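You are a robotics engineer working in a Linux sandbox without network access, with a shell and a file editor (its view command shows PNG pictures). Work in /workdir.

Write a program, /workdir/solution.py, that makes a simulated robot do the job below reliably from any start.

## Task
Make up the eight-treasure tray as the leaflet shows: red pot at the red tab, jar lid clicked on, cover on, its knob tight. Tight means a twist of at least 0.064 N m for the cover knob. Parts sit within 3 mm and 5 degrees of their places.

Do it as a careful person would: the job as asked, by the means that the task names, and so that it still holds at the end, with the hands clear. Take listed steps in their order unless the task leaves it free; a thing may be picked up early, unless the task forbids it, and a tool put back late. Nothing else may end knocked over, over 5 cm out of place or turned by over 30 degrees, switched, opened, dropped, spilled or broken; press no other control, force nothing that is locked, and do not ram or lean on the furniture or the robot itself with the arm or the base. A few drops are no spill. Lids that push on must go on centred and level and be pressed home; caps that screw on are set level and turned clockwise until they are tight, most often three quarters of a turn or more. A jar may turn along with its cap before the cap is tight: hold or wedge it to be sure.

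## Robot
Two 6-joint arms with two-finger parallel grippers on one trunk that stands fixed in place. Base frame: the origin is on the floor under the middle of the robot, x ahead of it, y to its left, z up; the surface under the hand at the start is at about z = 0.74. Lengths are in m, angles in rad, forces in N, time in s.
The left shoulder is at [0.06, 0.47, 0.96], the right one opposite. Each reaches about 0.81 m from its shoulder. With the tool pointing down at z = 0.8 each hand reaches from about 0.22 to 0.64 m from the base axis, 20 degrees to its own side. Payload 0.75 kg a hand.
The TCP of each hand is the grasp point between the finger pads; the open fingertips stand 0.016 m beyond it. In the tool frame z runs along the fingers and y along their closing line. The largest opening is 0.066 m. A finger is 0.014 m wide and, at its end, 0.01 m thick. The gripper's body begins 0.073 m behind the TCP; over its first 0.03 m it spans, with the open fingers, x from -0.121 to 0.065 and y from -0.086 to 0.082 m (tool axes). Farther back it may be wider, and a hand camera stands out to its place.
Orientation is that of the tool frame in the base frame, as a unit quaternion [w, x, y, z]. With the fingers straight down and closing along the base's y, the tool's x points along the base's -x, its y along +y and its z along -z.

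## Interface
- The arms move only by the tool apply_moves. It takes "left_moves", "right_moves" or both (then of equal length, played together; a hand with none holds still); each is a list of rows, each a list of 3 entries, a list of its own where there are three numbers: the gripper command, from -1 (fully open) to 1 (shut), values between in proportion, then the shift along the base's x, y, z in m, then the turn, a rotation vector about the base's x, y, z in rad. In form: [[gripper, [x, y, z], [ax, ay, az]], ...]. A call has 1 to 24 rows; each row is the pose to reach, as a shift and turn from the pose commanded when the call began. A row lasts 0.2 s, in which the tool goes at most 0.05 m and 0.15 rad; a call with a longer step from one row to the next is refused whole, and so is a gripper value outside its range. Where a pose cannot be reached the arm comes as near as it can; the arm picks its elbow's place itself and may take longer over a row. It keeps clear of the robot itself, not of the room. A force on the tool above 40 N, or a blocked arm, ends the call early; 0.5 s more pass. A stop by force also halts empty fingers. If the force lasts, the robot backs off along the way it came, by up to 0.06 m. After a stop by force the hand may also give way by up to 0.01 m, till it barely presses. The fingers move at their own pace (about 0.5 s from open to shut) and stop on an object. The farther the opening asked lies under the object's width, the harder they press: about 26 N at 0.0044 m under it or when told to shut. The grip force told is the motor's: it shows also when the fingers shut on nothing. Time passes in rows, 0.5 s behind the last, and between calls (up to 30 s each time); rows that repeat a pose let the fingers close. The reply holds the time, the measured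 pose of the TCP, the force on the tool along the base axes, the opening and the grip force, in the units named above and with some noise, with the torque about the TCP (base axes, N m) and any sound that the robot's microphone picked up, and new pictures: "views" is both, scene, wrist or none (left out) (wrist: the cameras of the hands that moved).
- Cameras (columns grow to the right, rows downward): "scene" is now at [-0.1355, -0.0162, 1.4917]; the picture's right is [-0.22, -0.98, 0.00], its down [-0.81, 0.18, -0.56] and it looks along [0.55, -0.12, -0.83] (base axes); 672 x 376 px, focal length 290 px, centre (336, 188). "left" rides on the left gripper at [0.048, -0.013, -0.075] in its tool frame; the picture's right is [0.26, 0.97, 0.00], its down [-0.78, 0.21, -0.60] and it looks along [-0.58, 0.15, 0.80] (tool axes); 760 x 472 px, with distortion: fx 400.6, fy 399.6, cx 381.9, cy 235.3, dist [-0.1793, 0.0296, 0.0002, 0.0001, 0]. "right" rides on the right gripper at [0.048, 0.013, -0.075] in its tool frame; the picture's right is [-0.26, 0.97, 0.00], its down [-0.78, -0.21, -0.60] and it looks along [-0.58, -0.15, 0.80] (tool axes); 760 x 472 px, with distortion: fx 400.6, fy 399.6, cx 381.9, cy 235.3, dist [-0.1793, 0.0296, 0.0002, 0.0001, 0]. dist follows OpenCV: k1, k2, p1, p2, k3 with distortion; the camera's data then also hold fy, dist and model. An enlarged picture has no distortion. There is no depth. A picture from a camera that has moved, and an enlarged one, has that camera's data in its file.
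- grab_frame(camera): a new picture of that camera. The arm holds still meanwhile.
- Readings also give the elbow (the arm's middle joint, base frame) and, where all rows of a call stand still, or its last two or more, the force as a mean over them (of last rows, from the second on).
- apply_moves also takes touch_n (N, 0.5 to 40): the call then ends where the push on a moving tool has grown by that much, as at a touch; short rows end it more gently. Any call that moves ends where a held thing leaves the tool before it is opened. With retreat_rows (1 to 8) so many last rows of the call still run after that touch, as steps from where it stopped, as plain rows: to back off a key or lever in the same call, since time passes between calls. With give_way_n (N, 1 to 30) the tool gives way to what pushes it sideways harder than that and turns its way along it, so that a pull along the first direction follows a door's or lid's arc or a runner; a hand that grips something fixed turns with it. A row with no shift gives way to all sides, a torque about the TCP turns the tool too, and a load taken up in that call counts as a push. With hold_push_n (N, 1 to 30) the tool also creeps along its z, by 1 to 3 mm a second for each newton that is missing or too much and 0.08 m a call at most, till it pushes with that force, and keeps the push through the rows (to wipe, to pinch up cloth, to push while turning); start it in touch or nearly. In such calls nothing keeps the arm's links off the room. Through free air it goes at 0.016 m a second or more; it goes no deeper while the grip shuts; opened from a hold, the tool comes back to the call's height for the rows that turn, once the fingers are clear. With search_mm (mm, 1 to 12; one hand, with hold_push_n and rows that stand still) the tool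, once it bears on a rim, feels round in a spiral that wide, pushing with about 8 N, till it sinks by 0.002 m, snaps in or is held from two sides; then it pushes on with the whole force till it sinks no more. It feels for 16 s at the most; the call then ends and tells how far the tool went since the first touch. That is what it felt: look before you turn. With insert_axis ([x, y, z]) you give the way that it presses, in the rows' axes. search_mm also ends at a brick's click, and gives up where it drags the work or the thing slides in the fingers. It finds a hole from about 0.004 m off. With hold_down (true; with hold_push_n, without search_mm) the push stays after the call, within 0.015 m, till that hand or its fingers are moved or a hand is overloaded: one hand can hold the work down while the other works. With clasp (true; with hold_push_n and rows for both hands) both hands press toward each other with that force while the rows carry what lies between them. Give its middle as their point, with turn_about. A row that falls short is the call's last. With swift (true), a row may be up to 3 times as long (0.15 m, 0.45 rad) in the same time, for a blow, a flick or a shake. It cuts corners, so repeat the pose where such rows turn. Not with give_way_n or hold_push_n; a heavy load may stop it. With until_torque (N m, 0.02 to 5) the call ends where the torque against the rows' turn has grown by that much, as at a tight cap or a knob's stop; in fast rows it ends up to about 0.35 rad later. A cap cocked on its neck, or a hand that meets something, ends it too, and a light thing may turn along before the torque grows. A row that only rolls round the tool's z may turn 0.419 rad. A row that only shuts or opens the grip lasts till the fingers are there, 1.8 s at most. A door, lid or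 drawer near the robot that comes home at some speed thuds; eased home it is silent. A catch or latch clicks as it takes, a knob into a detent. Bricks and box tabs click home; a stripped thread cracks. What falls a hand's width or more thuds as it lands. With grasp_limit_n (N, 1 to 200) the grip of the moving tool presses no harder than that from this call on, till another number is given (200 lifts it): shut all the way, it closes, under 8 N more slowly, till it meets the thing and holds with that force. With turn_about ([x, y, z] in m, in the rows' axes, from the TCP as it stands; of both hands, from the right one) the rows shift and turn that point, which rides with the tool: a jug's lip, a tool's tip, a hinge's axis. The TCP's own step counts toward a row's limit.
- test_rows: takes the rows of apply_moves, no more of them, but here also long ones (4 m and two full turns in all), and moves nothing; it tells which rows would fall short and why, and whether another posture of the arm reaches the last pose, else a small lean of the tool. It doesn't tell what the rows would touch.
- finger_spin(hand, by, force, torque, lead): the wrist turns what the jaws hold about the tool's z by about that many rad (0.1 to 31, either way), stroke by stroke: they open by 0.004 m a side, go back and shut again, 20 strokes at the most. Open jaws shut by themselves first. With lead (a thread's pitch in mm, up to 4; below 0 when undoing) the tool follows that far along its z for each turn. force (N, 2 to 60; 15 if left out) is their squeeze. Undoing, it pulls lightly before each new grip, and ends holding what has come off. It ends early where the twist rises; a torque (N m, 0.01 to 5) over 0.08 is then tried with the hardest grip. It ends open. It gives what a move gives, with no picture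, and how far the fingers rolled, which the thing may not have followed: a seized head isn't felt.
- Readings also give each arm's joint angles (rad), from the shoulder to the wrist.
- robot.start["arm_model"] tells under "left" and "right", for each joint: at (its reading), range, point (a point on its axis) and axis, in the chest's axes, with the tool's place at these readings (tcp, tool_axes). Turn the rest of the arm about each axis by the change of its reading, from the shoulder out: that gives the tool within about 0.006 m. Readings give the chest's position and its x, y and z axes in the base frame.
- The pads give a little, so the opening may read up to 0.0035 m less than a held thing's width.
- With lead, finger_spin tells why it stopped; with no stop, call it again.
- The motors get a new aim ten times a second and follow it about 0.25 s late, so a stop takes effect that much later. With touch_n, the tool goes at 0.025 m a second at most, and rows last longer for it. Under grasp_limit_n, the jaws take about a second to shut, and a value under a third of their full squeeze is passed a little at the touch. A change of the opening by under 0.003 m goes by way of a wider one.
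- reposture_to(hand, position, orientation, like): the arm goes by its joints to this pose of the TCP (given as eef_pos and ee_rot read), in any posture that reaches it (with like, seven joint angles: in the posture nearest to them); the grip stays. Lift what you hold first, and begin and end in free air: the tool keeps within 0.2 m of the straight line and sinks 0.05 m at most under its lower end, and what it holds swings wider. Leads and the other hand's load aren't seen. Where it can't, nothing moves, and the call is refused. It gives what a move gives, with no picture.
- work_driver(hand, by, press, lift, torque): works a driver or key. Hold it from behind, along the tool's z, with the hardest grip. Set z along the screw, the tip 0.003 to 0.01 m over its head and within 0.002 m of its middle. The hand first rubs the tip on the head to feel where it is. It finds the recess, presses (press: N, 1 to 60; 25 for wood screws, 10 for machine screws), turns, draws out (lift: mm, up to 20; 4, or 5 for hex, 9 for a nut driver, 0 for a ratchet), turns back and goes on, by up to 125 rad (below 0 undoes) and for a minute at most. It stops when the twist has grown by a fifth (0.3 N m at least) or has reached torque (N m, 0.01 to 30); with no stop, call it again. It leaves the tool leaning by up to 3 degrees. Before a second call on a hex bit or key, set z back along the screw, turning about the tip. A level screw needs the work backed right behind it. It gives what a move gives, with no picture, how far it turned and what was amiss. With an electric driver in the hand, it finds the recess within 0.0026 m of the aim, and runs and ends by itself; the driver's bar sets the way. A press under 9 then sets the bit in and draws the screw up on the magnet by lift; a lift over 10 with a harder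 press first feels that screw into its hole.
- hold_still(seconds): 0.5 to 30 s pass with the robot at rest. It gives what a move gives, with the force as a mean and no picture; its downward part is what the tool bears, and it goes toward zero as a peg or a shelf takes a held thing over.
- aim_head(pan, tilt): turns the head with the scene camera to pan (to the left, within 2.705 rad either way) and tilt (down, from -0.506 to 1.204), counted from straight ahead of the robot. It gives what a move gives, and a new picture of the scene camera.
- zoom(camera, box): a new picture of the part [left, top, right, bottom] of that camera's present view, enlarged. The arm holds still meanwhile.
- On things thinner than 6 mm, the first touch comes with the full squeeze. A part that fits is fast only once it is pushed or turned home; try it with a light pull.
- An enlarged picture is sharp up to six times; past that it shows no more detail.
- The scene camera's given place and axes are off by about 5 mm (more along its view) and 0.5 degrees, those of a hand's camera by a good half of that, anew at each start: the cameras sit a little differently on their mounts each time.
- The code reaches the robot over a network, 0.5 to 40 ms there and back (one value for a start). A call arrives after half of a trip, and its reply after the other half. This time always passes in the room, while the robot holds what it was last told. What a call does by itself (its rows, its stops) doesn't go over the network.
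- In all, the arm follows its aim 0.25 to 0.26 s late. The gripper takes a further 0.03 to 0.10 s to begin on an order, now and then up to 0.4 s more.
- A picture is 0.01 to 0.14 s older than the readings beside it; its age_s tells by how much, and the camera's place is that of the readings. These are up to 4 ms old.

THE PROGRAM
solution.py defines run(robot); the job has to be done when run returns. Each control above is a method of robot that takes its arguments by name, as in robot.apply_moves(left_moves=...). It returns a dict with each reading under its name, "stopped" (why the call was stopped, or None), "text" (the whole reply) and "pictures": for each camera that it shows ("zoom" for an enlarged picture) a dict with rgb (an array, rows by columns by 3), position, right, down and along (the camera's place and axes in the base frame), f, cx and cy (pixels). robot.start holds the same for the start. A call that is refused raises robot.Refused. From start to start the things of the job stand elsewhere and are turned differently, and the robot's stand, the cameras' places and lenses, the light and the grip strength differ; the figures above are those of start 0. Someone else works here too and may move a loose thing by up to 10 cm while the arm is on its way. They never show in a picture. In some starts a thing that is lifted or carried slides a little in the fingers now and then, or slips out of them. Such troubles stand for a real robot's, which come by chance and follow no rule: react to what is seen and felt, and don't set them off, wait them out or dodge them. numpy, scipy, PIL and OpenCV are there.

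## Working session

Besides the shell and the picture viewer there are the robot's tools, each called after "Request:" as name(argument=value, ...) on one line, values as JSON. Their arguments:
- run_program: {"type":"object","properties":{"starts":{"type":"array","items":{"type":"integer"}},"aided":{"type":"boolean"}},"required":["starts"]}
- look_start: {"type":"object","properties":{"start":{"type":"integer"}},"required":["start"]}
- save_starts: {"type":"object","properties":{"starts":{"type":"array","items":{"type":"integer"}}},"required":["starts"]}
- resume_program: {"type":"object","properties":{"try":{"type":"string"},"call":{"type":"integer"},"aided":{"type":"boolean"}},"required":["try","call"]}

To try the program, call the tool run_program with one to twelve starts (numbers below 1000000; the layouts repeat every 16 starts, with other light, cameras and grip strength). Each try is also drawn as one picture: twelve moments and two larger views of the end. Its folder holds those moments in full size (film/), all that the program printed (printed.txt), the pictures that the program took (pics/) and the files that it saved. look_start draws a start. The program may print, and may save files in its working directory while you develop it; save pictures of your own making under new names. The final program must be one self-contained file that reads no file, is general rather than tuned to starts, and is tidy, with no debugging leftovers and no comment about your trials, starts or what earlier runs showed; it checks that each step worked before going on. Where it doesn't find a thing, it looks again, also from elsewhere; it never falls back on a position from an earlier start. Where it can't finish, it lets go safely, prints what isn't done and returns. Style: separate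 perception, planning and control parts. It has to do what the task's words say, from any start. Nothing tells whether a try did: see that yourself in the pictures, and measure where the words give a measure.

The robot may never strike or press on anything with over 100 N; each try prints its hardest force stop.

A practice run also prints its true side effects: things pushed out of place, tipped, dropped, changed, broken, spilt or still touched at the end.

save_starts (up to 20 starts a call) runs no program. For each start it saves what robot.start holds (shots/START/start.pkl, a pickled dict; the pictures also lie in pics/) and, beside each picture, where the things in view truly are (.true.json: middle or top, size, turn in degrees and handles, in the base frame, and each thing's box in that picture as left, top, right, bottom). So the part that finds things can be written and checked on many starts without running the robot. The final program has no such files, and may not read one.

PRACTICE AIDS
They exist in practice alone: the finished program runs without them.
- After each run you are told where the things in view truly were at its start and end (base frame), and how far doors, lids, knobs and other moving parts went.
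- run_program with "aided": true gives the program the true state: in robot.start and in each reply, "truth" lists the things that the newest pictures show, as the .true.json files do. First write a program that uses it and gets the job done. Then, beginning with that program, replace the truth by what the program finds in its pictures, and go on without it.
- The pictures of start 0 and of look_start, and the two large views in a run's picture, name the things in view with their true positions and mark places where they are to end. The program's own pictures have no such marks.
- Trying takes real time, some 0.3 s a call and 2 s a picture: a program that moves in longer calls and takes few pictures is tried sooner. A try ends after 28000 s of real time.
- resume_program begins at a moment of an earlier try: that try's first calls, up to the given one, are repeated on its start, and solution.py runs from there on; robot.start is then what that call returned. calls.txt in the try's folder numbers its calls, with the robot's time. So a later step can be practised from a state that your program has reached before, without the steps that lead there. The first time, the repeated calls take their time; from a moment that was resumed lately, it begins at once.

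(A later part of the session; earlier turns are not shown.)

View /workdir/tmp/a.png

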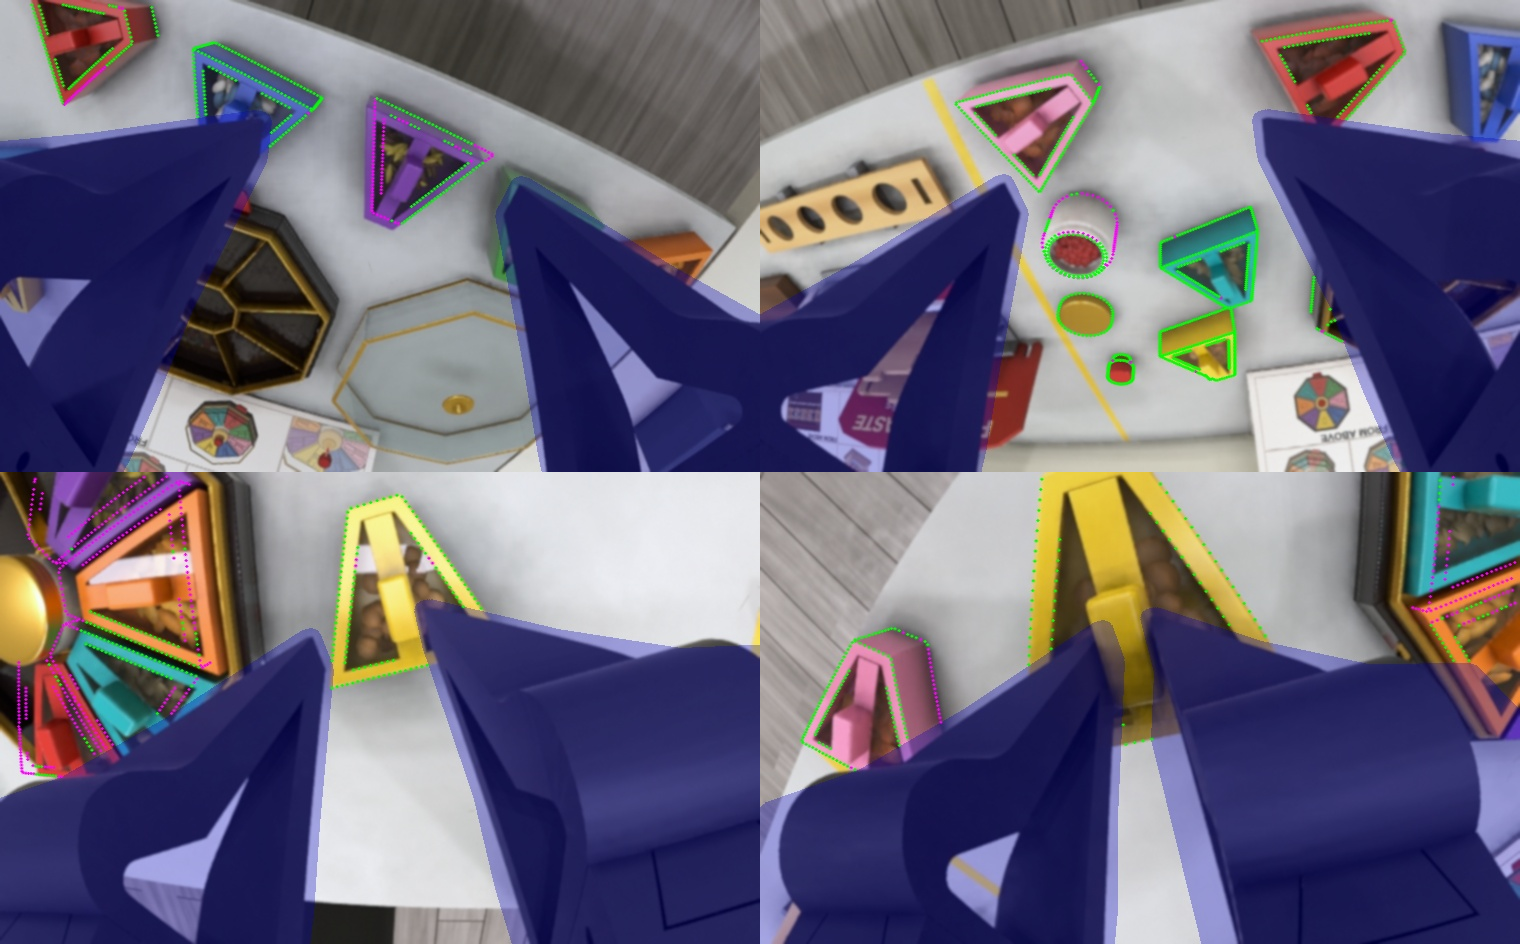

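```bash
cd /workdir; wc -l src/*; cat src/26_calibration.py src/28_eyes.py
```

```text
   125 src/00_head.py
    67 src/05_chain.py
   113 src/10_shapes.py
    95 src/15_models.py
   339 src/20_vision.py
   150 src/22_things.py
   176 src/24_search.py
    50 src/26_calibration.py
   227 src/28_eyes.py
   371 src/30_planner.py
   142 src/40_arm.py
   312 src/50_skills.py
   155 src/60_job.py
  2322 total


class Calibration:
    """How an arm's true tool pose differs from what its joints read; a Kalman filter learns it from the hand camera.

    The state holds lasting joint offsets, a twist of the whole arm about its shoulder, joint offsets that change with
    the posture, and a twist at the tool that holds only close to the last look.
    """

    SPREAD = np.r_[0.015, 0.025, 0.03, 0.04, 0.05, 0.05, [0.006] * 3, [0.006] * 3,
                   0.002, 0.004, 0.005, 0.008, 0.008, 0.008, [0.0008] * 3, [0.003] * 3]
    FADING = np.repeat([0.0, 0.0, 1.0, 4.0], 6)  # for each rad that the joints move

    def __init__(self, chain):
        self.chain, self.last_joints = chain, np.zeros(6)
        self.state, self.covariance = np.zeros(24), np.diag(self.SPREAD ** 2)

    def parts(self):
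        lasting, whole, changing, local = self.state.reshape(4, 6)
        return twisted(np.eye(4), whole, self.chain.shoulder), lasting + changing, twisted(np.eye(4), local, np.zeros(3))

    def true_pose(self, joints):
        whole, offsets, local = self.parts()
        return whole @ self.chain.pose(joints + offsets) @ local

    def joints_for(self, poses):
        whole, offsets, local = self.parts()
        return self.chain.solve(inverse(whole) @ poses @ inverse(local)) - offsets

    def effects(self, joints):
        """How the tool twists with each entry of the state."""
        pose, jacobian, whole = self.true_pose(joints), self.chain.jacobian(joints + self.parts()[1]), np.eye(6)
        whole[:3, 3:] = np.cross(np.eye(3), pose[:3, 3] - self.chain.shoulder).T
        return np.hstack([jacobian, whole, jacobian, block_diag(pose[:3, :3], pose[:3, :3])])

    def doubt_at(self, joints):
        """Moves the filter on to a posture, and gives the covariance of the tool's pose there."""
        kept = np.exp(-self.FADING * (0.02 + length(joints - self.last_joints)))
        self.covariance = self.covariance * np.outer(kept, kept) + np.diag((1 - kept ** 2) * self.SPREAD ** 2)
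        self.last_joints, effects = joints, self.effects(joints)
        return effects @ self.covariance @ effects.T

    def learn(self, seen_pose, seen_doubt):
        """Takes in the tool's pose as a fit has found it, starting from the last doubt given."""
        effects = self.effects(self.last_joints)
        doubt = effects @ self.covariance @ effects.T
        gain = self.covariance @ effects.T @ np.linalg.inv(doubt)
        for _ in range(2):
            self.state += gain @ twist_between(self.true_pose(self.last_joints), seen_pose)
        self.covariance -= gain @ (doubt - seen_doubt) @ gain.T


# ======================================================================================================
# Perception: looking with the head and with the hands
# ======================================================================================================

def camera_pose(picture):
    axes = np.array([picture["right"], picture["down"], picture["along"]]).T
    return pose_of(picture["position"], Rotation.from_matrix(axes).as_matrix())


class Eyes:
    """Keeps the poses of the kit's things, and the arms' calibration, in line with what the cameras show.

    `seen` holds the things that have been found at some time, and `unsure` those that showed poorly when last found.
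    """

    FOREIGN_CELL = 0.004

    def __init__(self, link, kit):
        self.link, self.kit = link, kit
        self.head = self.head_picture = self.last_views = None
        self.whites, self.seen, self.unsure = collections.defaultdict(list), set(), set()
        self.foreign = np.zeros(table_grid(self.FOREIGN_CELL).shape[:2], np.float32)

    def aim_head(self, pan, tilt):
        self.head_picture = self.link.call("aim_head", pan=pan, tilt=tilt)["pictures"]["scene"]
        pose = camera_pose(self.head_picture)
        self.head = Body(pose, doubt=free_doubt(0.006, 0.01) + doubt_along(0.012 * pose[:3, 2]))

    def close_up(self, middle, reach_x, reach_y):
        """An enlarged view from the head of a part of the table."""
        whole = View(self.head_picture, self.head)
        pixels = np.clip(whole.project(box((-reach_x, reach_x), (-reach_y, reach_y), (0.02,)) + [*middle[:2], TABLE_Z]), 0, whole.size)
        corners = [*np.floor(pixels.min(axis=0)), *np.ceil(pixels.max(axis=0))]
        picture = self.link.call("zoom", camera="scene", box=[int(corner) for corner in corners])["pictures"]["zoom"]
        return View(picture, self.head)

    def survey(self):
        """With the arms out of the way, looks over the whole table and finds whatever is not where it was."""
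        kit = self.kit
        views = [self.close_up((x, y), 0.18, 0.33) for x in (0.36, 0.64) for y in (0.29, -0.29)]
        unconfirmed = self.unconfirmed(views)
        self.find([thing for thing in kit.things if thing.pose is None or thing in unconfirmed], views)
        if kit.found():
            self.fit_from_head(views)
            self.foreign = foreign_heights(views, kit.found(), self.FOREIGN_CELL)

    def glance(self, middle, load=None):
        """Checks from the head on what stands round a place. Gives the things that it finds elsewhere than they were."""
        view, moved = self.close_up(middle, 0.2, 0.28), []
        for thing in self.unconfirmed([view]):
            pose = None if thing is load else self.locate(thing, [view], near=thing.pose[:3, 3])[0]
            if pose is not None and length((pose - thing.pose)[:3, 3]) > 0.008:
                self.kit.put(thing, pose)
                moved.append(thing)
        return moved

    def find(self, things, views):
        """Looks for things anew: first as they stand on the table, then, if they were seen before, as they may lie after
        a fall. Gives how well each shows."""
        kit, shares = self.kit, {}
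        self.seen.update(kit.loose())
        for thing in things:
            if not kit.contents(thing):
                thing.pose = None
        for thing in things:
            pose, shares[thing] = self.locate(thing, views)
            if pose is not None:
                kit.put(thing, pose)
        for thing in things:
            if thing in self.seen and shares[thing] < 0.8:
                pose, share = self.locate(thing, views, fallen=True, decoys=kit.decoys(thing))
                if share > shares[thing] + 0.1:
                    thing.pose, shares[thing] = pose, share
        self.unsure = self.unsure - set(things) | {thing for thing in things if shares[thing] < 0.7}
        return shares

    def locate(self, thing, views, **options):
        if self.kit.contents(thing):
            return self.trace_tray()
        others = self.kit.others(thing)
        pose, share = locate(thing, views, others, **options)
        if thing is self.kit.tray and pose is not None:
            turn = tab_turn(Body(pose), views, others)
            pose = None if turn is None else turned(pose, turn)
        return pose, share

    def trace_tray(self):
        """Looks for the tray, with all that is in it, round the place where it was."""
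        tray, best = self.kit.tray, (None, 0.5)
        view, group = self.close_up(tray.pose[:3, 3], 0.25, 0.25), self.doubt([tray, *self.kit.contents(tray)], ())
        tray.doubt = level_doubt(0.1, 10 * DEG)
        for turn in np.array([0, 8, -8, 16, -16]) * DEG:
            fit = Fit([view], group, ignored=self.kit.mirroring(), fixed_cameras=True)
            fit.start_from(np.outer([body is tray for body in fit.free], [0, 0, 0, 0, 0, turn]))
            fit.slide([(view, group)], 0.12 * view.focal[0] / length(tray.pose[:3, 3] - view.eye), step=3.0).refine((12, 7, 4, 3))
            best = max(best, (tray.pose, fit.support(*group)[1]), key=lambda trial: trial[1])
            fit.undo()
        return best

    def unconfirmed(self, views):
        """The things outside the tray, or the tray itself, that should show in views from the head and do not."""
        if not self.kit.found():
            return []
        fit = self.fit_from_head(views)
        things = [group[0] for group in self.groups(fit.sought) if fit.expected(*group) >= 25 and fit.support(*group)[1] < 0.5]
        head = self.head.pose
        fit.undo()
        self.head.pose = head
        return things

    def fit_from_head(self, views):
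        things = self.doubt(self.kit.found(), [thing for thing in self.kit.found() if not thing.placed])
        fit = Fit(views, things, ignored=self.kit.mirroring())
        return fit.slide([(view, group) for view in views for group in self.groups(things)], 8).refine((5, 3))

    def doubt(self, things, doubtful):
        for thing in things:
            thing.carrier, thing.pivot = self.kit.tray if thing.placed else None, None
            if thing in doubtful:
                thing.doubt = UNSETTLED if thing.placed else self.askew_doubt(thing) if thing.askew else SOUGHT
            else:
                thing.doubt = SEATED if thing.placed else RESTING
        return things

    def askew_doubt(self, thing):
        """The head cannot tell well how far away a fallen thing lies."""
        return ASKEW + doubt_along(0.012 * unit(thing.pose[:3, 3] - self.head.pose[:3, 3]))

    @staticmethod
    def groups(things):
        """The things, with those together that move together."""
        return [[thing for thing in things if leader in (thing, thing.carrier)] for leader in things if leader.carrier not in things]

    def picture_from(self, arm):
        """A picture from a hand's camera. Its exposure follows the scene late, so a glaring one is taken again."""
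        for _ in range(4):
            picture = self.link.call("grab_frame", camera=arm.side)["pictures"][arm.side]
            if np.mean(picture["rgb"].min(axis=2) >= 250) < 0.06:
                break
        self.whites[arm].append(white_of(picture["rgb"]))
        return picture

    def view_from(self, arm, picture, camera=None):
        """The colour of the light in a hand's view is that of all its pictures."""
        return View(picture, camera, np.median(self.whites[arm], axis=0))

    def find_mount(self, arm, pictures):
        """How the camera sits on a hand, according to the open fingertips, and how well they show. They are dark in all
        pictures, whereas anything behind them is light in some."""
        lightest = dict(pictures[0], rgb=np.max([picture["rgb"] for picture in pictures], axis=0))
        view = self.view_from(arm, lightest, Body(arm.mount, doubt=free_doubt(0.003, 0.004)))
        fingers = Body(np.eye(4), finger_shape(round(arm.gap, 4)))
        fit = Fit([view], [fingers]).slide([(view, [fingers])], 40).refine((15, 9, 5, 3))
        return view.camera.pose, fit.support(fingers)[1]

    def look(self, arm, *doubtful, with_head=False):
        """Takes a picture with a hand's camera and, if wanted, one of the doubtful thing with the head; that thing may
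        have moved a little. Gives the things that should show and do not."""
        view = self.view_from(arm, self.picture_from(arm))
        tool, things, fingers = arm.tool, self.doubt(self.kit.found(), doubtful), finger_shape(round(arm.gap, 3)).solids
        view.camera = Body(tool @ arm.mount, None, arm.calibration.doubt_at(arm.joints), tool[:3, 3])
        view.blind, views = view.silhouette(tool, fingers, 7), [view]
        if with_head:
            views.append(self.close_up((doubtful[0].carrier or doubtful[0]).pose[:3, 3] + [0.03, 0, 0], 0.17, 0.17))
            views[1].blind = views[1].silhouette(tool, fingers + HAND_SOLIDS, 5)
        if arm.load:
            arm.load.pose, arm.load.carrier = self.find_load(arm, views), view.camera
            arm.load.doubt, arm.load.pivot = held_doubt(tool), carry(tool, PAD)
        amiss, self.last_views = self.fit_from_hand(views, things, doubtful), views
        arm.calibration.learn(view.camera.pose @ inverse(arm.mount), view.camera.covariance)
        if arm.load and arm.load not in amiss:
            arm.hold = inverse(arm.tool) @ arm.load.pose
        return amiss

    def mistook(self, thing):
        """Whether the last look shows a loose thing turned another way than it seemed; if so, its pose is put right."""
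        better = better_lookalike(thing, thing.pose, self.last_views, self.kit.others(thing))
        if better:
            thing.pose = better[0]
        return bool(better)

    @staticmethod
    def find_load(arm, views):
        """The pose of what a hand holds, which may have slid down or swivelled between the fingers."""
        tool, best = arm.tool, (0.3, arm.tool @ arm.hold)
        for swivel, sink in itertools.product(np.array([0, 12, -12, 25, -25]) * DEG, np.arange(5) * 0.005):
            pose = twisted(tool @ arm.hold, np.r_[-sink * UP, swivel * tool[:3, 1]], carry(tool, PAD))
            load = Body(pose, arm.load.shape, held_doubt(tool), carry(tool, PAD))
            share = Fit(views[:1], [load], fixed_cameras=True).refine((12, 7, 4, 3)).support(load)[1]
            if share > best[0] + 0.05:
                best = share, load.pose
            if best[0] > 0.7:
                break
        return best[1]

    def fit_from_hand(self, views, things, doubtful):
        """Fits the things to the hand's view as they are expected and, if that leaves anything unexplained, after a wider
        search; then to all views together. Gives the things that stay unexplained."""
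        spread = np.sqrt(np.diag(views[0].camera.doubt))
        reach = min(110, 3 * views[0].focal[0] * (spread[:3].max() / 0.2 + spread[3:].max()))
        ignored, trials = [thing for thing in self.kit.mirroring() if thing not in doubtful], []
        for wide in (False, True):
            fit = Fit(views, things, ignored=ignored)
            if wide:
                self.search_widely(fit, reach, doubtful)
            fit.refine((9, 5, 3))
            shares = {group[0]: fit.support(*group)[1] for group in self.groups(things) + [[thing] for thing in doubtful if thing.placed]
                      if fit.expected(*group) >= 25}
            trials.append((fit.support(*things)[0], fit.twists, shares))
            fit.undo()
            if reach < 40 and min(shares.values(), default=1) > 0.7:
                break
        _, twists, shares = max(trials, key=lambda trial: trial[0])
        amiss = [thing for thing, share in shares.items() if share < 0.35]
        self.fit = Fit(views, things, ignored=ignored + amiss).start_from(twists).refine((4, 3))
        return amiss

    def search_widely(self, fit, reach, doubtful):
        view, groups = fit.views[0], self.groups(fit.sought)
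        while reach > 20:
            fit.slide([(view, [thing for thing in fit.sought if thing.carrier is not view.camera])], reach)
            reach /= 2.2
        fit.slide([(view, group) for group in groups], 12)
        fit.slide([(view, group) for group in groups if group[0] in doubtful or group[0].carrier is view.camera],
                  60 if any(thing.askew for thing in doubtful) else 30)
```

```bash
cd /workdir; cat src/20_vision.py src/22_things.py
```

```text
# ======================================================================================================
# Perception: pictures, edges and the fit of models to them
# ======================================================================================================

# paint: hue and its tolerance (degrees), least saturation, most saturation
PAINTS = {
    "red": (1, 12, 0.2, 2), "teal": (176, 16, 0.2, 2), "orange": (23, 9, 0.25, 2), "purple": (277, 18, 0.2, 2),
    "yellow": (48, 9, 0.25, 2), "blue": (224, 16, 0.2, 2), "pink": (336, 14, 0.16, 0.7), "green": (125, 24, 0.2, 2),
    "gold": (43, 13, 0.3, 2), "trim": (40, 18, 0.25, 2),
}
LIKE_PAINTS = {"gold": ("yellow", "orange"), "yellow": ("gold",), "red": ("red", "orange", "pink")}


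def ramp(values, low, high):
    return np.clip((values - low) / (high - low), 0, 1)


def white_of(rgb):
    """The colour of the light, from the picture's light and nearly grey parts."""
    pixels = rgb[::3, ::3].reshape(-1, 3).astype(np.float32) + 1
    pixels = pixels[pixels.max(axis=1) < 250]
    white = np.ones(3, np.float32)
    for spread in (0.4, 0.2, 0.1):
        balanced = pixels / white
        level = balanced.mean(axis=1)
        grey = np.ptp(balanced, axis=1) < spread * level
        if grey.sum() < 200:
            break
        grey &= level >= 0.7 * np.percentile(level[grey], 90)
        white = np.median(pixels[grey], axis=0)
    return np.maximum(white, 30)


class Body:
    """Something whose pose is sought. `doubt` is the covariance of the pose (3 shifts and 3 turns along the base axes,
    about the pivot), or None if it is known. A body with a `carrier` moves along with that other body."""

    def __init__(self, pose, shape=None, doubt=None, pivot=None):
        self.pose, self.shape, self.doubt, self.pivot = pose, shape, doubt, pivot
        self.carrier = self.covariance = None


class View:
    """A picture with its lens; `camera` is the Body of the camera that took it."""

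    def __init__(self, picture, camera, white=None):
        self.camera = camera
        self.focal = np.array([picture["f"], picture.get("fy", picture["f"])])
        self.centre = np.array([picture["cx"], picture["cy"]]) - 0.5
        self.dist = picture.get("dist")
        self.white = white_of(picture["rgb"]) if white is None else white
        self.image = cv2.GaussianBlur(picture["rgb"].astype(np.float32) / self.white.astype(np.float32), (0, 0), 0.7)
        self.size = np.array(self.image.shape[1::-1])
        self.hsv = cv2.cvtColor(self.image, cv2.COLOR_RGB2HSV)
        self.clipped = cv2.GaussianBlur(ramp(picture["rgb"][..., 0].astype(np.float32), 240, 250), (0, 0), 0.7)
        self.blind = np.zeros(self.image.shape[:2], np.uint8)
        self.maps = {}

    @property
    def eye(self):
        return self.camera.pose[:3, 3]

    def project(self, points):
        """Pixels of points; those that the lens cannot show come out far outside the picture."""
        local = (np.asarray(points) - self.eye) @ self.camera.pose[:3, :3]
        plane = local[..., :2] / np.maximum(local[..., 2:], 1e-4)
        if self.dist is not None:
            k1, k2, p1, p2, k3 = self.dist
            x, y = plane[..., 0], plane[..., 1]
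            r2 = np.minimum(x * x + y * y, 2.5)
            gain = 1 + r2 * (k1 + r2 * (k2 + r2 * k3))
            plane = np.stack([x * gain + 2 * p1 * x * y + p2 * (r2 + 2 * x * x),
                              y * gain + 2 * p2 * x * y + p1 * (r2 + 2 * y * y)], axis=-1)
        return plane * self.focal + self.centre

    def ray(self, pixel):
        plane = (np.asarray(pixel, float) - self.centre) / self.focal
        if self.dist is not None:
            plane = cv2.undistortPoints(plane.reshape(1, 1, 2), np.eye(3), np.asarray(self.dist, float)).ravel()
        return self.camera.pose[:3, :3] @ unit(np.r_[plane, 1.0])

    def on_level(self, pixel, z):
        ray = self.ray(pixel)
        return self.eye + ray * (z - self.eye[2]) / min(ray[2], -1e-3)

    def holds(self, pixels, margin=0.0):
        """Which pixels lie in the picture and are not blanked out."""
        columns, rows = np.moveaxis(np.clip(pixels.round(), 0, self.size - 1).astype(int), -1, 0)
        return np.all((pixels >= margin) & (pixels <= self.size - 1 - margin), axis=-1) & (self.blind[rows, columns] == 0)

    def may_show(self, body):
        pixels = self.project(carry(body.pose, body.shape.hull.corners))
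        return np.all(pixels.max(axis=0) > 0) and np.all(pixels.min(axis=0) < self.size)

    def silhouette(self, pose, solids, margin):
        """A mask of what convex solids cover in the picture, grown by a margin in pixels."""
        mask = np.zeros_like(self.blind)
        for solid in solids:
            points = carry(pose, solid.corners)
            points = points[(points - self.eye) @ self.camera.pose[:3, 2] > 0.005]
            if len(points) >= 3:
                outline = cv2.convexHull(np.clip(self.project(points), -2e4, 2e4).round().astype(np.int32))
                cv2.fillConvexPoly(mask, outline, 1)
                cv2.polylines(mask, [outline], True, 1, 2 * margin + 1)
        return mask

    def paint_map(self, paint):
        """How well each pixel matches a paint, from 0 to 1. Where the picture's red is clipped, hues lie farther from red."""
        if paint not in self.maps:
            hue, saturation, value = cv2.split(self.hsv)
            if paint == "black":
                match = ramp(value, 0.62, 0.42) * ramp(saturation * value, 0.2, 0.1)
            elif paint == "white":
                match = ramp(value, 0.45, 0.7) * ramp(saturation, 0.32, 0.18)
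            else:
                middle, tolerance, low, high = PAINTS[paint]
                from_red = wrapped(hue - middle, 360) * np.sign(180 - middle)
                match = (ramp(np.abs(from_red - np.clip(from_red, 0, 16 * self.clipped)), 1.5 * tolerance, 0.75 * tolerance)
                         * ramp(saturation, low - 0.1, low + 0.1) * ramp(saturation, high + 0.08, high - 0.08)
                         * ramp(value, 0.14, 0.3))
            if paint == "trim":
                blue = self.image[..., 2]
                match = np.maximum(match, ramp(blue / (cv2.morphologyEx(blue, cv2.MORPH_CLOSE, np.ones((11, 11))) + 0.01), 0.88, 0.72))
            self.maps[paint] = match.astype(np.float32)
        return self.maps[paint]


def sampled(image, pixels):
    pixels = pixels.astype(np.float32)
    return cv2.remap(image, pixels[..., 0], pixels[..., 1], cv2.INTER_LINEAR, borderMode=cv2.BORDER_REPLICATE)


class Sighting:
    """The edges of one body that should show in one view, and the places where the picture has such edges."""

    def __init__(self, view, body, others):
        self.view, self.body = view, body
        eye = carry(inverse(body.pose), view.eye)
        parts = [part for part in body.shape.solids + body.shape.borders if part.paint]
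        outlines = [part.outline(eye) for part in parts]
        edges = np.concatenate(outlines)
        paints = np.concatenate([[part.paint] * len(outline) for part, outline in zip(parts, outlines)])
        lighter = np.concatenate([np.full(len(outline), isinstance(part, Border))
                                  for part, outline in zip(parts, outlines)])
        shown = view.holds(view.project(carry(body.pose, edges[:, 0])), 4)
        shown &= np.abs(np.einsum("nj,nj->n", edges[:, 1], unit(eye - edges[:, 0]))) < 0.97
        self.edges, self.paints, self.lighter = edges[shown], paints[shown], lighter[shown]
        if len(self.edges):
            shown = ~self.hidden(eye, others)
            self.edges, self.paints, self.lighter = self.edges[shown], self.paints[shown], self.lighter[shown]
        self.pixels, self.normals = self.in_picture()
        self.offsets = self.strengths = None

    def hidden(self, eye, others):
        """Which edges are hidden, or have the same paint of the same body behind them."""
        points = self.edges[:, 0]
        sight = unit(points - eye)
        across = unit(np.cross(self.edges[:, 1], sight))
        beside = points - 0.0008 * across * np.sign(np.einsum("nj,nj->n", across, self.edges[:, 2]))[:, None]
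        hidden = np.zeros(len(points), bool)
        for solid in self.body.shape.solids:
            hidden |= solid.cuts(points, eye, -0.0002)
            alike = (self.paints == solid.paint) & ~self.lighter
            if alike.any():
                hidden[alike] |= solid.cuts(beside[alike] + 0.3 * sight[alike], eye, -0.0001)
        for other in others:
            if other is not self.body:
                into = inverse(other.pose) @ self.body.pose
                starts, end = carry(into, points - 0.002 * sight), carry(into, eye)
                if other.shape.hull.cuts(starts, end, 0.0005).any():
                    for solid in other.shape.solids:
                        hidden |= solid.cuts(starts, end, 0.0005)
        return hidden

    def in_picture(self):
        """The edges' pixels and their outward normals in the picture."""
        point, direction, inward = self.edges.transpose(1, 0, 2)
        pixels, ahead, inside = self.view.project(
            carry(self.body.pose, np.stack([point, point + 1e-4 * direction, point + 1e-4 * inward])))
        normals = unit((ahead - pixels)[:, ::-1] * [1, -1])
        return pixels, normals * np.where(np.einsum("nj,nj->n", normals, inside - pixels) > 0, -1, 1)[:, None]

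    def contrast(self, shifts, reach):
        """For each shift of the whole outline in the picture: how much better its inside matches than its outside."""
        total = np.zeros(len(shifts))
        for paint in set(self.paints):
            chosen = np.flatnonzero(self.paints == paint)
            chosen, count = chosen[::1 + len(chosen) // 200], len(chosen)
            pixels, step = self.pixels[chosen] + shifts[:, None], reach * self.normals[chosen]
            match, value = self.view.paint_map(paint), self.view.hsv[..., 2]
            inside, outside = sampled(match, pixels - step), sampled(match, pixels + step)
            lighter = inside * np.clip(4 * (sampled(value, pixels - step) - sampled(value, pixels + step)), -1, 1)
            total += count * np.where(self.lighter[chosen], 0.6 * lighter, inside - outside).mean(axis=1)
        return total

    def search(self, reach):
        """Finds, across each edge and within a reach in pixels, the three best matching steps in the picture."""
        steps = np.arange(-reach - 2.5, reach + 2.75, 0.5)
        line = self.pixels[:, None] + steps[None, :, None] * self.normals[:, None]
        sideways = self.normals[:, None, ::-1] * [1, -1]
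        colours = sum(sampled(self.view.image, line + k * sideways) for k in (-1.2, 0, 1.2)) / 3
        match = np.zeros(line.shape[:2], np.float32)
        for paint in set(self.paints):
            match[self.paints == paint] = sampled(self.view.paint_map(paint), line[self.paints == paint])
        change = colours[:, 2:-6] - colours[:, 6:-2]
        slope = np.linalg.norm(colours[:, 3:-5] - colours[:, 5:-3], axis=2)
        inside, outside = np.maximum(match[:, :-8], match[:, 1:-7]), match[:, 8:]
        size = np.linalg.norm(change, axis=2)
        quality = inside * np.where(self.lighter[:, None], ramp(change.max(axis=2), 0.015, 0.08)
                                    * (change.max(axis=2) > -change.min(axis=2)),
                                    ramp(size, 0.03, 0.16) * (1 - 0.8 * ramp(outside, 0.4, 0.9)))
        left, middle, right = slope[:, :-2], slope[:, 1:-1], slope[:, 2:]
        quality = quality[:, 1:-1] * ((middle >= left) & (middle > right))
        quality *= ramp(middle / ((middle * (quality > 0.3)).max(axis=1, keepdims=True) + 1e-9), 0.15, 0.5)
        places = steps[5:-5] + 0.25 * np.clip((left - right) / np.minimum(left - 2 * middle + right, -1e-9), -1, 1)
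        best = np.argsort(-quality, axis=1)[:, :3]
        self.offsets, self.strengths = np.take_along_axis(places, best, 1), np.take_along_axis(quality, best, 1)

    def misses(self, scale):
        """Each edge's distance in pixels to the step that suits it best, and the weight which that step gets."""
        points = carry(self.body.pose, self.edges[:, 0])
        moved = np.einsum("nj,nj->n", self.view.project(points) - self.pixels, self.normals)
        misses = self.offsets - moved[:, None]
        weights = self.strengths / (1 + (misses / scale) ** 2) ** 2
        best = weights.argmax(axis=1)[:, None]
        return np.take_along_axis(misses, best, 1)[:, 0], np.take_along_axis(weights, best, 1)[:, 0]

    def gradients(self):
        """The edges' points, and how their pixels move along the normals when the points move."""
        points = carry(self.body.pose, self.edges[:, 0])
        moved = self.view.project(points + 1e-5 * np.eye(3)[:, None]) - self.view.project(points)
        return points, np.einsum("knj,nj->nk", moved, self.normals) / 1e-5

    def found(self):
        """How many of the edges have a step right where they should be."""
        misses, weights = self.misses(2.0)
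        return int(np.sum((np.abs(misses) < 1.3) & (weights > 0.15)))


class Fit:
    """Moves bodies and cameras, as far as their doubt allows, until the bodies' edges lie on the pictures' edges."""

    PIXEL_NOISE, FEWEST_EDGES = 1.5, 20

    def __init__(self, views, sought, others=(), ignored=(), fixed_cameras=False):
        self.views, self.sought, self.ignored = list(views), list(sought), ignored
        self.others = self.sought + [body for body in others if body not in self.sought]
        cameras = [] if fixed_cameras else {id(view.camera): view.camera for view in self.views}.values()
        self.free = [body for body in (*cameras, *self.sought) if body.doubt is not None]
        self.origins = [body.pose for body in self.free]
        self.pivots = [self.pivot_of(body) for body in self.free]
        self.twists = np.zeros((len(self.free), 6))
        self.sightings = []

    @staticmethod
    def pivot_of(body):
        return body.pose[:3, 3] if body.pivot is None else body.pivot

    def sight(self):
        self.sightings = [Sighting(view, body, self.others) for view in self.views for body in self.sought
                          if body not in self.ignored and view.may_show(body)]
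        self.sightings = [sighting for sighting in self.sightings if len(sighting.edges) >= 4]

    def solve(self, equations):
        """One Gauss-Newton step on (sighting, misses, weights) triples."""
        size = 6 * len(self.free)
        if not size:
            return
        normal = block_diag(*[np.linalg.inv(body.doubt) for body in self.free])
        pull = -normal @ self.twists.ravel()
        for sighting, misses, weights in equations:
            points, gradients = sighting.gradients()
            jacobian = np.zeros((len(points), size))
            for body, sign in ((sighting.body, 1), (sighting.body.carrier, 1), (sighting.view.camera, -1)):
                if body in self.free:
                    k = self.free.index(body)
                    arms = points - self.pivots[k] - self.twists[k, :3]
                    jacobian[:, 6 * k:6 * k + 6] += sign * np.hstack([gradients, np.cross(arms, gradients)])
            weighted = jacobian.T * weights / self.PIXEL_NOISE ** 2
            normal += weighted @ jacobian
            pull += weighted @ misses
        covariance = np.linalg.inv(normal)
        self.start_from(self.twists + (covariance @ pull).reshape(-1, 6))
        for k, body in enumerate(self.free):
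            body.covariance = covariance[6 * k:6 * k + 6, 6 * k:6 * k + 6]

    def start_from(self, twists):
        """Moves each free body by a twist from where it was at first."""
        self.twists = twists
        for k, body in enumerate(self.free):
            body.pose = twisted(self.origins[k], twists[k], self.pivots[k])
            if body.carrier in self.free:
                j = self.free.index(body.carrier)
                body.pose = twisted(body.pose, twists[j], self.pivots[j])
        return self

    def slide(self, groups, reach, step=None):
        """Coarse start: for each (view, bodies) group, finds the shift in the picture, of up to `reach` pixels, that
        suits the bodies' outlines best, and moves what is free by that much."""
        self.sight()
        equations = []
        for view, bodies in groups:
            sightings = [s for s in self.sightings if s.view is view and s.body in bodies]
            count = sum(len(sighting.edges) for sighting in sightings)
            if count < self.FEWEST_EDGES:
                continue
            best = np.zeros(2)
            for span, pace in ((reach, step or max(2.0, reach / 16)), (4.0, 1.0)):
                shifts = best + np.mgrid[-span:span + 0.1:pace, -span:span + 0.1:pace].reshape(2, -1).T
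                scores = sum(sighting.contrast(shifts, 1.5 + pace / 2) for sighting in sightings)
                best = shifts[np.argmax(scores * (1 - 0.25 * np.linalg.norm(shifts, axis=1) / reach))]
            if scores.max() > 0.08 * count:
                equations += [(s, s.normals @ best, np.full(len(s.edges), 0.2)) for s in sightings]
        if equations:
            self.solve(equations)
        return self

    def refine(self, reaches=(9, 5, 3)):
        for reach in reaches:
            self.sight()
            for sighting in self.sightings:
                sighting.search(reach)
            for scale in (0.9, 0.6, 0.45, 0.35):
                self.solve([(s, *s.misses(scale * reach)) for s in self.sightings])
        return self

    def undo(self):
        for body, origin in zip(self.free, self.origins):
            body.pose = origin

    def expected(self, *bodies):
        """How many of the bodies' edges should show."""
        return sum(len(sighting.edges) for sighting in self.sightings if sighting.body in bodies)

    def support(self, *bodies):
        """How many of the bodies' edges were found, and which share of those that should show."""
        found = sum(sighting.found() for sighting in self.sightings if sighting.body in bodies)
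        return found, found / max(1, self.expected(*bodies))

# ======================================================================================================
# The things of the job
# ======================================================================================================

def level_doubt(shift, turn):
    return np.diag([shift, shift, 1e-5, 1e-5, 1e-5, turn]) ** 2


def free_doubt(shift, turn):
    return np.diag([shift] * 3 + [turn] * 3) ** 2


def doubt_along(shift):
    return np.outer(np.r_[shift, 0, 0, 0], np.r_[shift, 0, 0, 0])


RESTING, SOUGHT = level_doubt(0.001, 1 * DEG), level_doubt(0.008, 6 * DEG)
SEATED, UNSETTLED = level_doubt(0.0003, 0.3 * DEG), free_doubt(0.0025, 2 * DEG)
ASKEW = free_doubt(0.006, 6 * DEG)


def held_doubt(tool):
    """Between the fingers a thing slides and swivels more easily than it gives way along their closing line."""
    axes = block_diag(tool[:3, :3], tool[:3, :3])
    return axes @ np.diag([0.003, 0.001, 0.003, 0.5 * DEG, 1.5 * DEG, 0.7 * DEG]) ** 2 @ axes.T


def lies_askew(pose):
    return tilt_of(pose) > 3 * DEG or pose[2, 3] > TABLE_Z + 0.003


class Handle:
    """Where a thing is gripped: above `place`, whose z is the lowest that the fingertips may come, with the fingers
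    closing across one of the `widths`, which are spread evenly round the thing, starting along its y. The open fingers
    leave `play` on either side."""

    def __init__(self, place, widths, play):
        self.place, self.widths, self.play = np.array(place, float), widths, play
        self.widest_gap = self.gap_for(max(widths))

    def gap_for(self, width):
        return min(WIDEST_GAP, width + 2 * self.play)


class Thing(Body):
    """`period` is the turn after which it looks the same (0: round), and `blot` the paint, width and height of the
    patch of colour by which it is first found. `lookalikes` are moves in its own frame after which it looks much the same.
    `depth` is how far it sinks into or over something at its place.

    For a fall: `sides` are the azimuths of the sides on which it can lie, and `deck` is the height at which other things
    lie on it. Each of its `pinches` is a width and a frame whose y runs across that width.
    """

    def __init__(self, name, shape, period, blot, handle, depth=0.0, sides=(), deck=0.02, pinches=(), lookalikes=()):
        super().__init__(None, shape, RESTING)
        self.name, self.period, self.blot, self.handle, self.depth, self.deck = name, period, blot, handle, depth, deck
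        self.height, self.lookalikes, self.placed = shape.hull.corners[:, 2].max(), lookalikes, False
        self.upright = pose_of(handle.place * [-1, -1, 0])
        self.lying = [self.resting(rot_y(np.pi / 2) @ rot_z(-side * DEG)) for side in sides]
        self.pinches = [(width, pose_of(handle.place + 0.006 * UP, rot_z(2 * np.pi * k / len(handle.widths))))
                        for k, width in enumerate(handle.widths)] + list(pinches)

    def resting(self, rotation):
        """Its pose when it rests, turned so, with its middle over the origin."""
        corners = self.shape.hull.corners @ rotation.T
        return pose_of(-np.r_[corners.mean(axis=0)[:2], corners[:, 2].min()], rotation)

    @property
    def askew(self):
        """Whether it lies anywhere but upright on the table or in its place."""
        return not self.placed and lies_askew(self.pose)

    def corners(self):
        return carry(self.pose, self.shape.hull.corners)


class Kit:
    """The things of the job, and their places in the tray as the leaflet shows them."""

    def __init__(self):
        self.tray = Thing("tray", tray_shape(), np.pi / 4, ("black", 0.22, 0.015), Handle((0, 0.1125, 0.014), [0.009] * 2, 0.008))
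        base_to_top = [(POT_TOP, pose_of([x, y, POT_TOP / 2], rot_x(sign * np.pi / 2)))
                       for x, y in ((0.022, 0), (-0.023, 0.024), (-0.023, -0.024)) for sign in (1, -1)]
        lookalikes = [twisted(np.eye(4), np.r_[0, 0, 0, vector_of(rot_z(yaw * DEG) @ rot_x(flip))], POT_MIDDLE)
                      for flip in (0, np.pi) for yaw in (0, 112.5, -112.5) if flip or yaw]
        self.pots = [Thing(f"{paint} pot", pot_shape(paint), 2 * np.pi, (paint, 0.07, 0.022),
                           Handle((-0.0075, 0, 0.036), [0.012, 0.024] * 2, 0.008), TRAY_LIP - TRAY_FLOOR,
                           sides=(67.5, -67.5, 180), pinches=base_to_top, lookalikes=lookalikes) for paint in POT_ORDER]
        self.jar = Thing("seed jar", jar_shape(), 0, ("red", 0.034, 0.040), Handle((0, 0, 0.022), [0.056] * 24, 0.006),
                         TRAY_RIDGE - TRAY_FLOOR, sides=(0,))
        self.lid = Thing("jar lid", lid_shape(), 0, ("gold", 0.056, 0.008), Handle((0, 0, 0.0015), [0.057] * 24, 0.006),
                         JAR_TOP - LID_SEAT)
        self.cover = Thing("cover", cover_shape(), np.pi / 4, ("gold", 0.028, COVER_DISC),
                           Handle((0, 0, COVER_DISC + 0.0005), [0.004] * 24, 0.008), 0.018, deck=COVER_TOP)
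        self.knob = Thing("cover knob", knob_shape(), 0, ("red", 0.03, 0.02), Handle((0, 0, 0.011), [0.029] * 24, 0.007),
                          COVER_STUD - COVER_DISC - KNOB_PERCH, sides=(0,))
        self.things = [self.tray, *self.pots, self.cover, self.jar, self.lid, self.knob]
        self.sequence = [self.jar, self.lid, *self.pots, self.cover, self.knob]

    def found(self):
        return [thing for thing in self.things if thing.pose is not None]

    def others(self, *things):
        return [other for other in self.found() if other not in things]

    def loose(self):
        return [thing for thing in self.others(self.tray) if not thing.placed]

    def contents(self, thing):
        return [content for content in self.sequence if content.placed and thing is self.tray]

    def decoys(self, thing):
        """What is known to be there and has a colour like the thing's."""
        tab = [] if self.tray.pose is None else [Body(self.tray.pose, Shape(self.tray.shape.glass))]
        return tab + [other for other in self.loose() if other is not thing and other.blot[0] in LIKE_PAINTS.get(thing.blot[0], ())]

    def mirroring(self):
        """What mirrors its neighbours in the tray too much to be told from them."""
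        return [thing for thing in (self.jar, self.lid) if thing.placed]

    def put(self, thing, pose):
        """Takes note of a thing's new pose; what is in the tray goes along with it."""
        for content in self.contents(thing):
            content.pose = pose @ inverse(thing.pose) @ content.pose
        thing.pose = pose

    def place_of(self, thing):
        if thing in self.pots:
            compartment = turned(self.tray.pose, self.pots.index(thing) * np.pi / 4)
            return compartment @ pose_of([POT_RADIUS, 0, TRAY_FLOOR], rot_z(np.pi))
        base, height = {self.jar: (self.tray, TRAY_FLOOR), self.lid: (self.jar, LID_SEAT),
                        self.cover: (self.tray, COVER_SEAT), self.knob: (self.cover, COVER_DISC + KNOB_PERCH)}[thing]
        under = base.pose if base is self.tray or base.placed else self.place_of(base)
        return pose_of(carry(under, height * UP), self.tray.pose[:3, :3])

    def sits(self, thing):
        """Whether a thing is in its place. Until it is pressed home the lid may lean a little."""
        offset = inverse(self.place_of(thing)) @ thing.pose
        lowest = -0.003 - THREAD_LENGTH * (thing is self.knob)
        return (length(offset[:2, 3]) < 0.003 and lowest < offset[2, 3] < 0.003 and tilt_of(offset) < (8 if thing is self.lid else 4) * DEG
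                and (not thing.period or abs(wrapped(yaw_of(offset), thing.period)) < 4 * DEG))

    def seat(self, thing):
        """Takes note that a thing is in its place, and so level and at a known height; only the knob's may differ."""
        height = thing.pose[2, 3] if thing is self.knob else self.place_of(thing)[2, 3]
        thing.pose, thing.placed = pose_of([*thing.pose[:2, 3], height], rot_z(yaw_of(thing.pose))), True

    def knob_travel(self):
        return self.place_of(self.knob)[2, 3] - self.knob.pose[2, 3]
```

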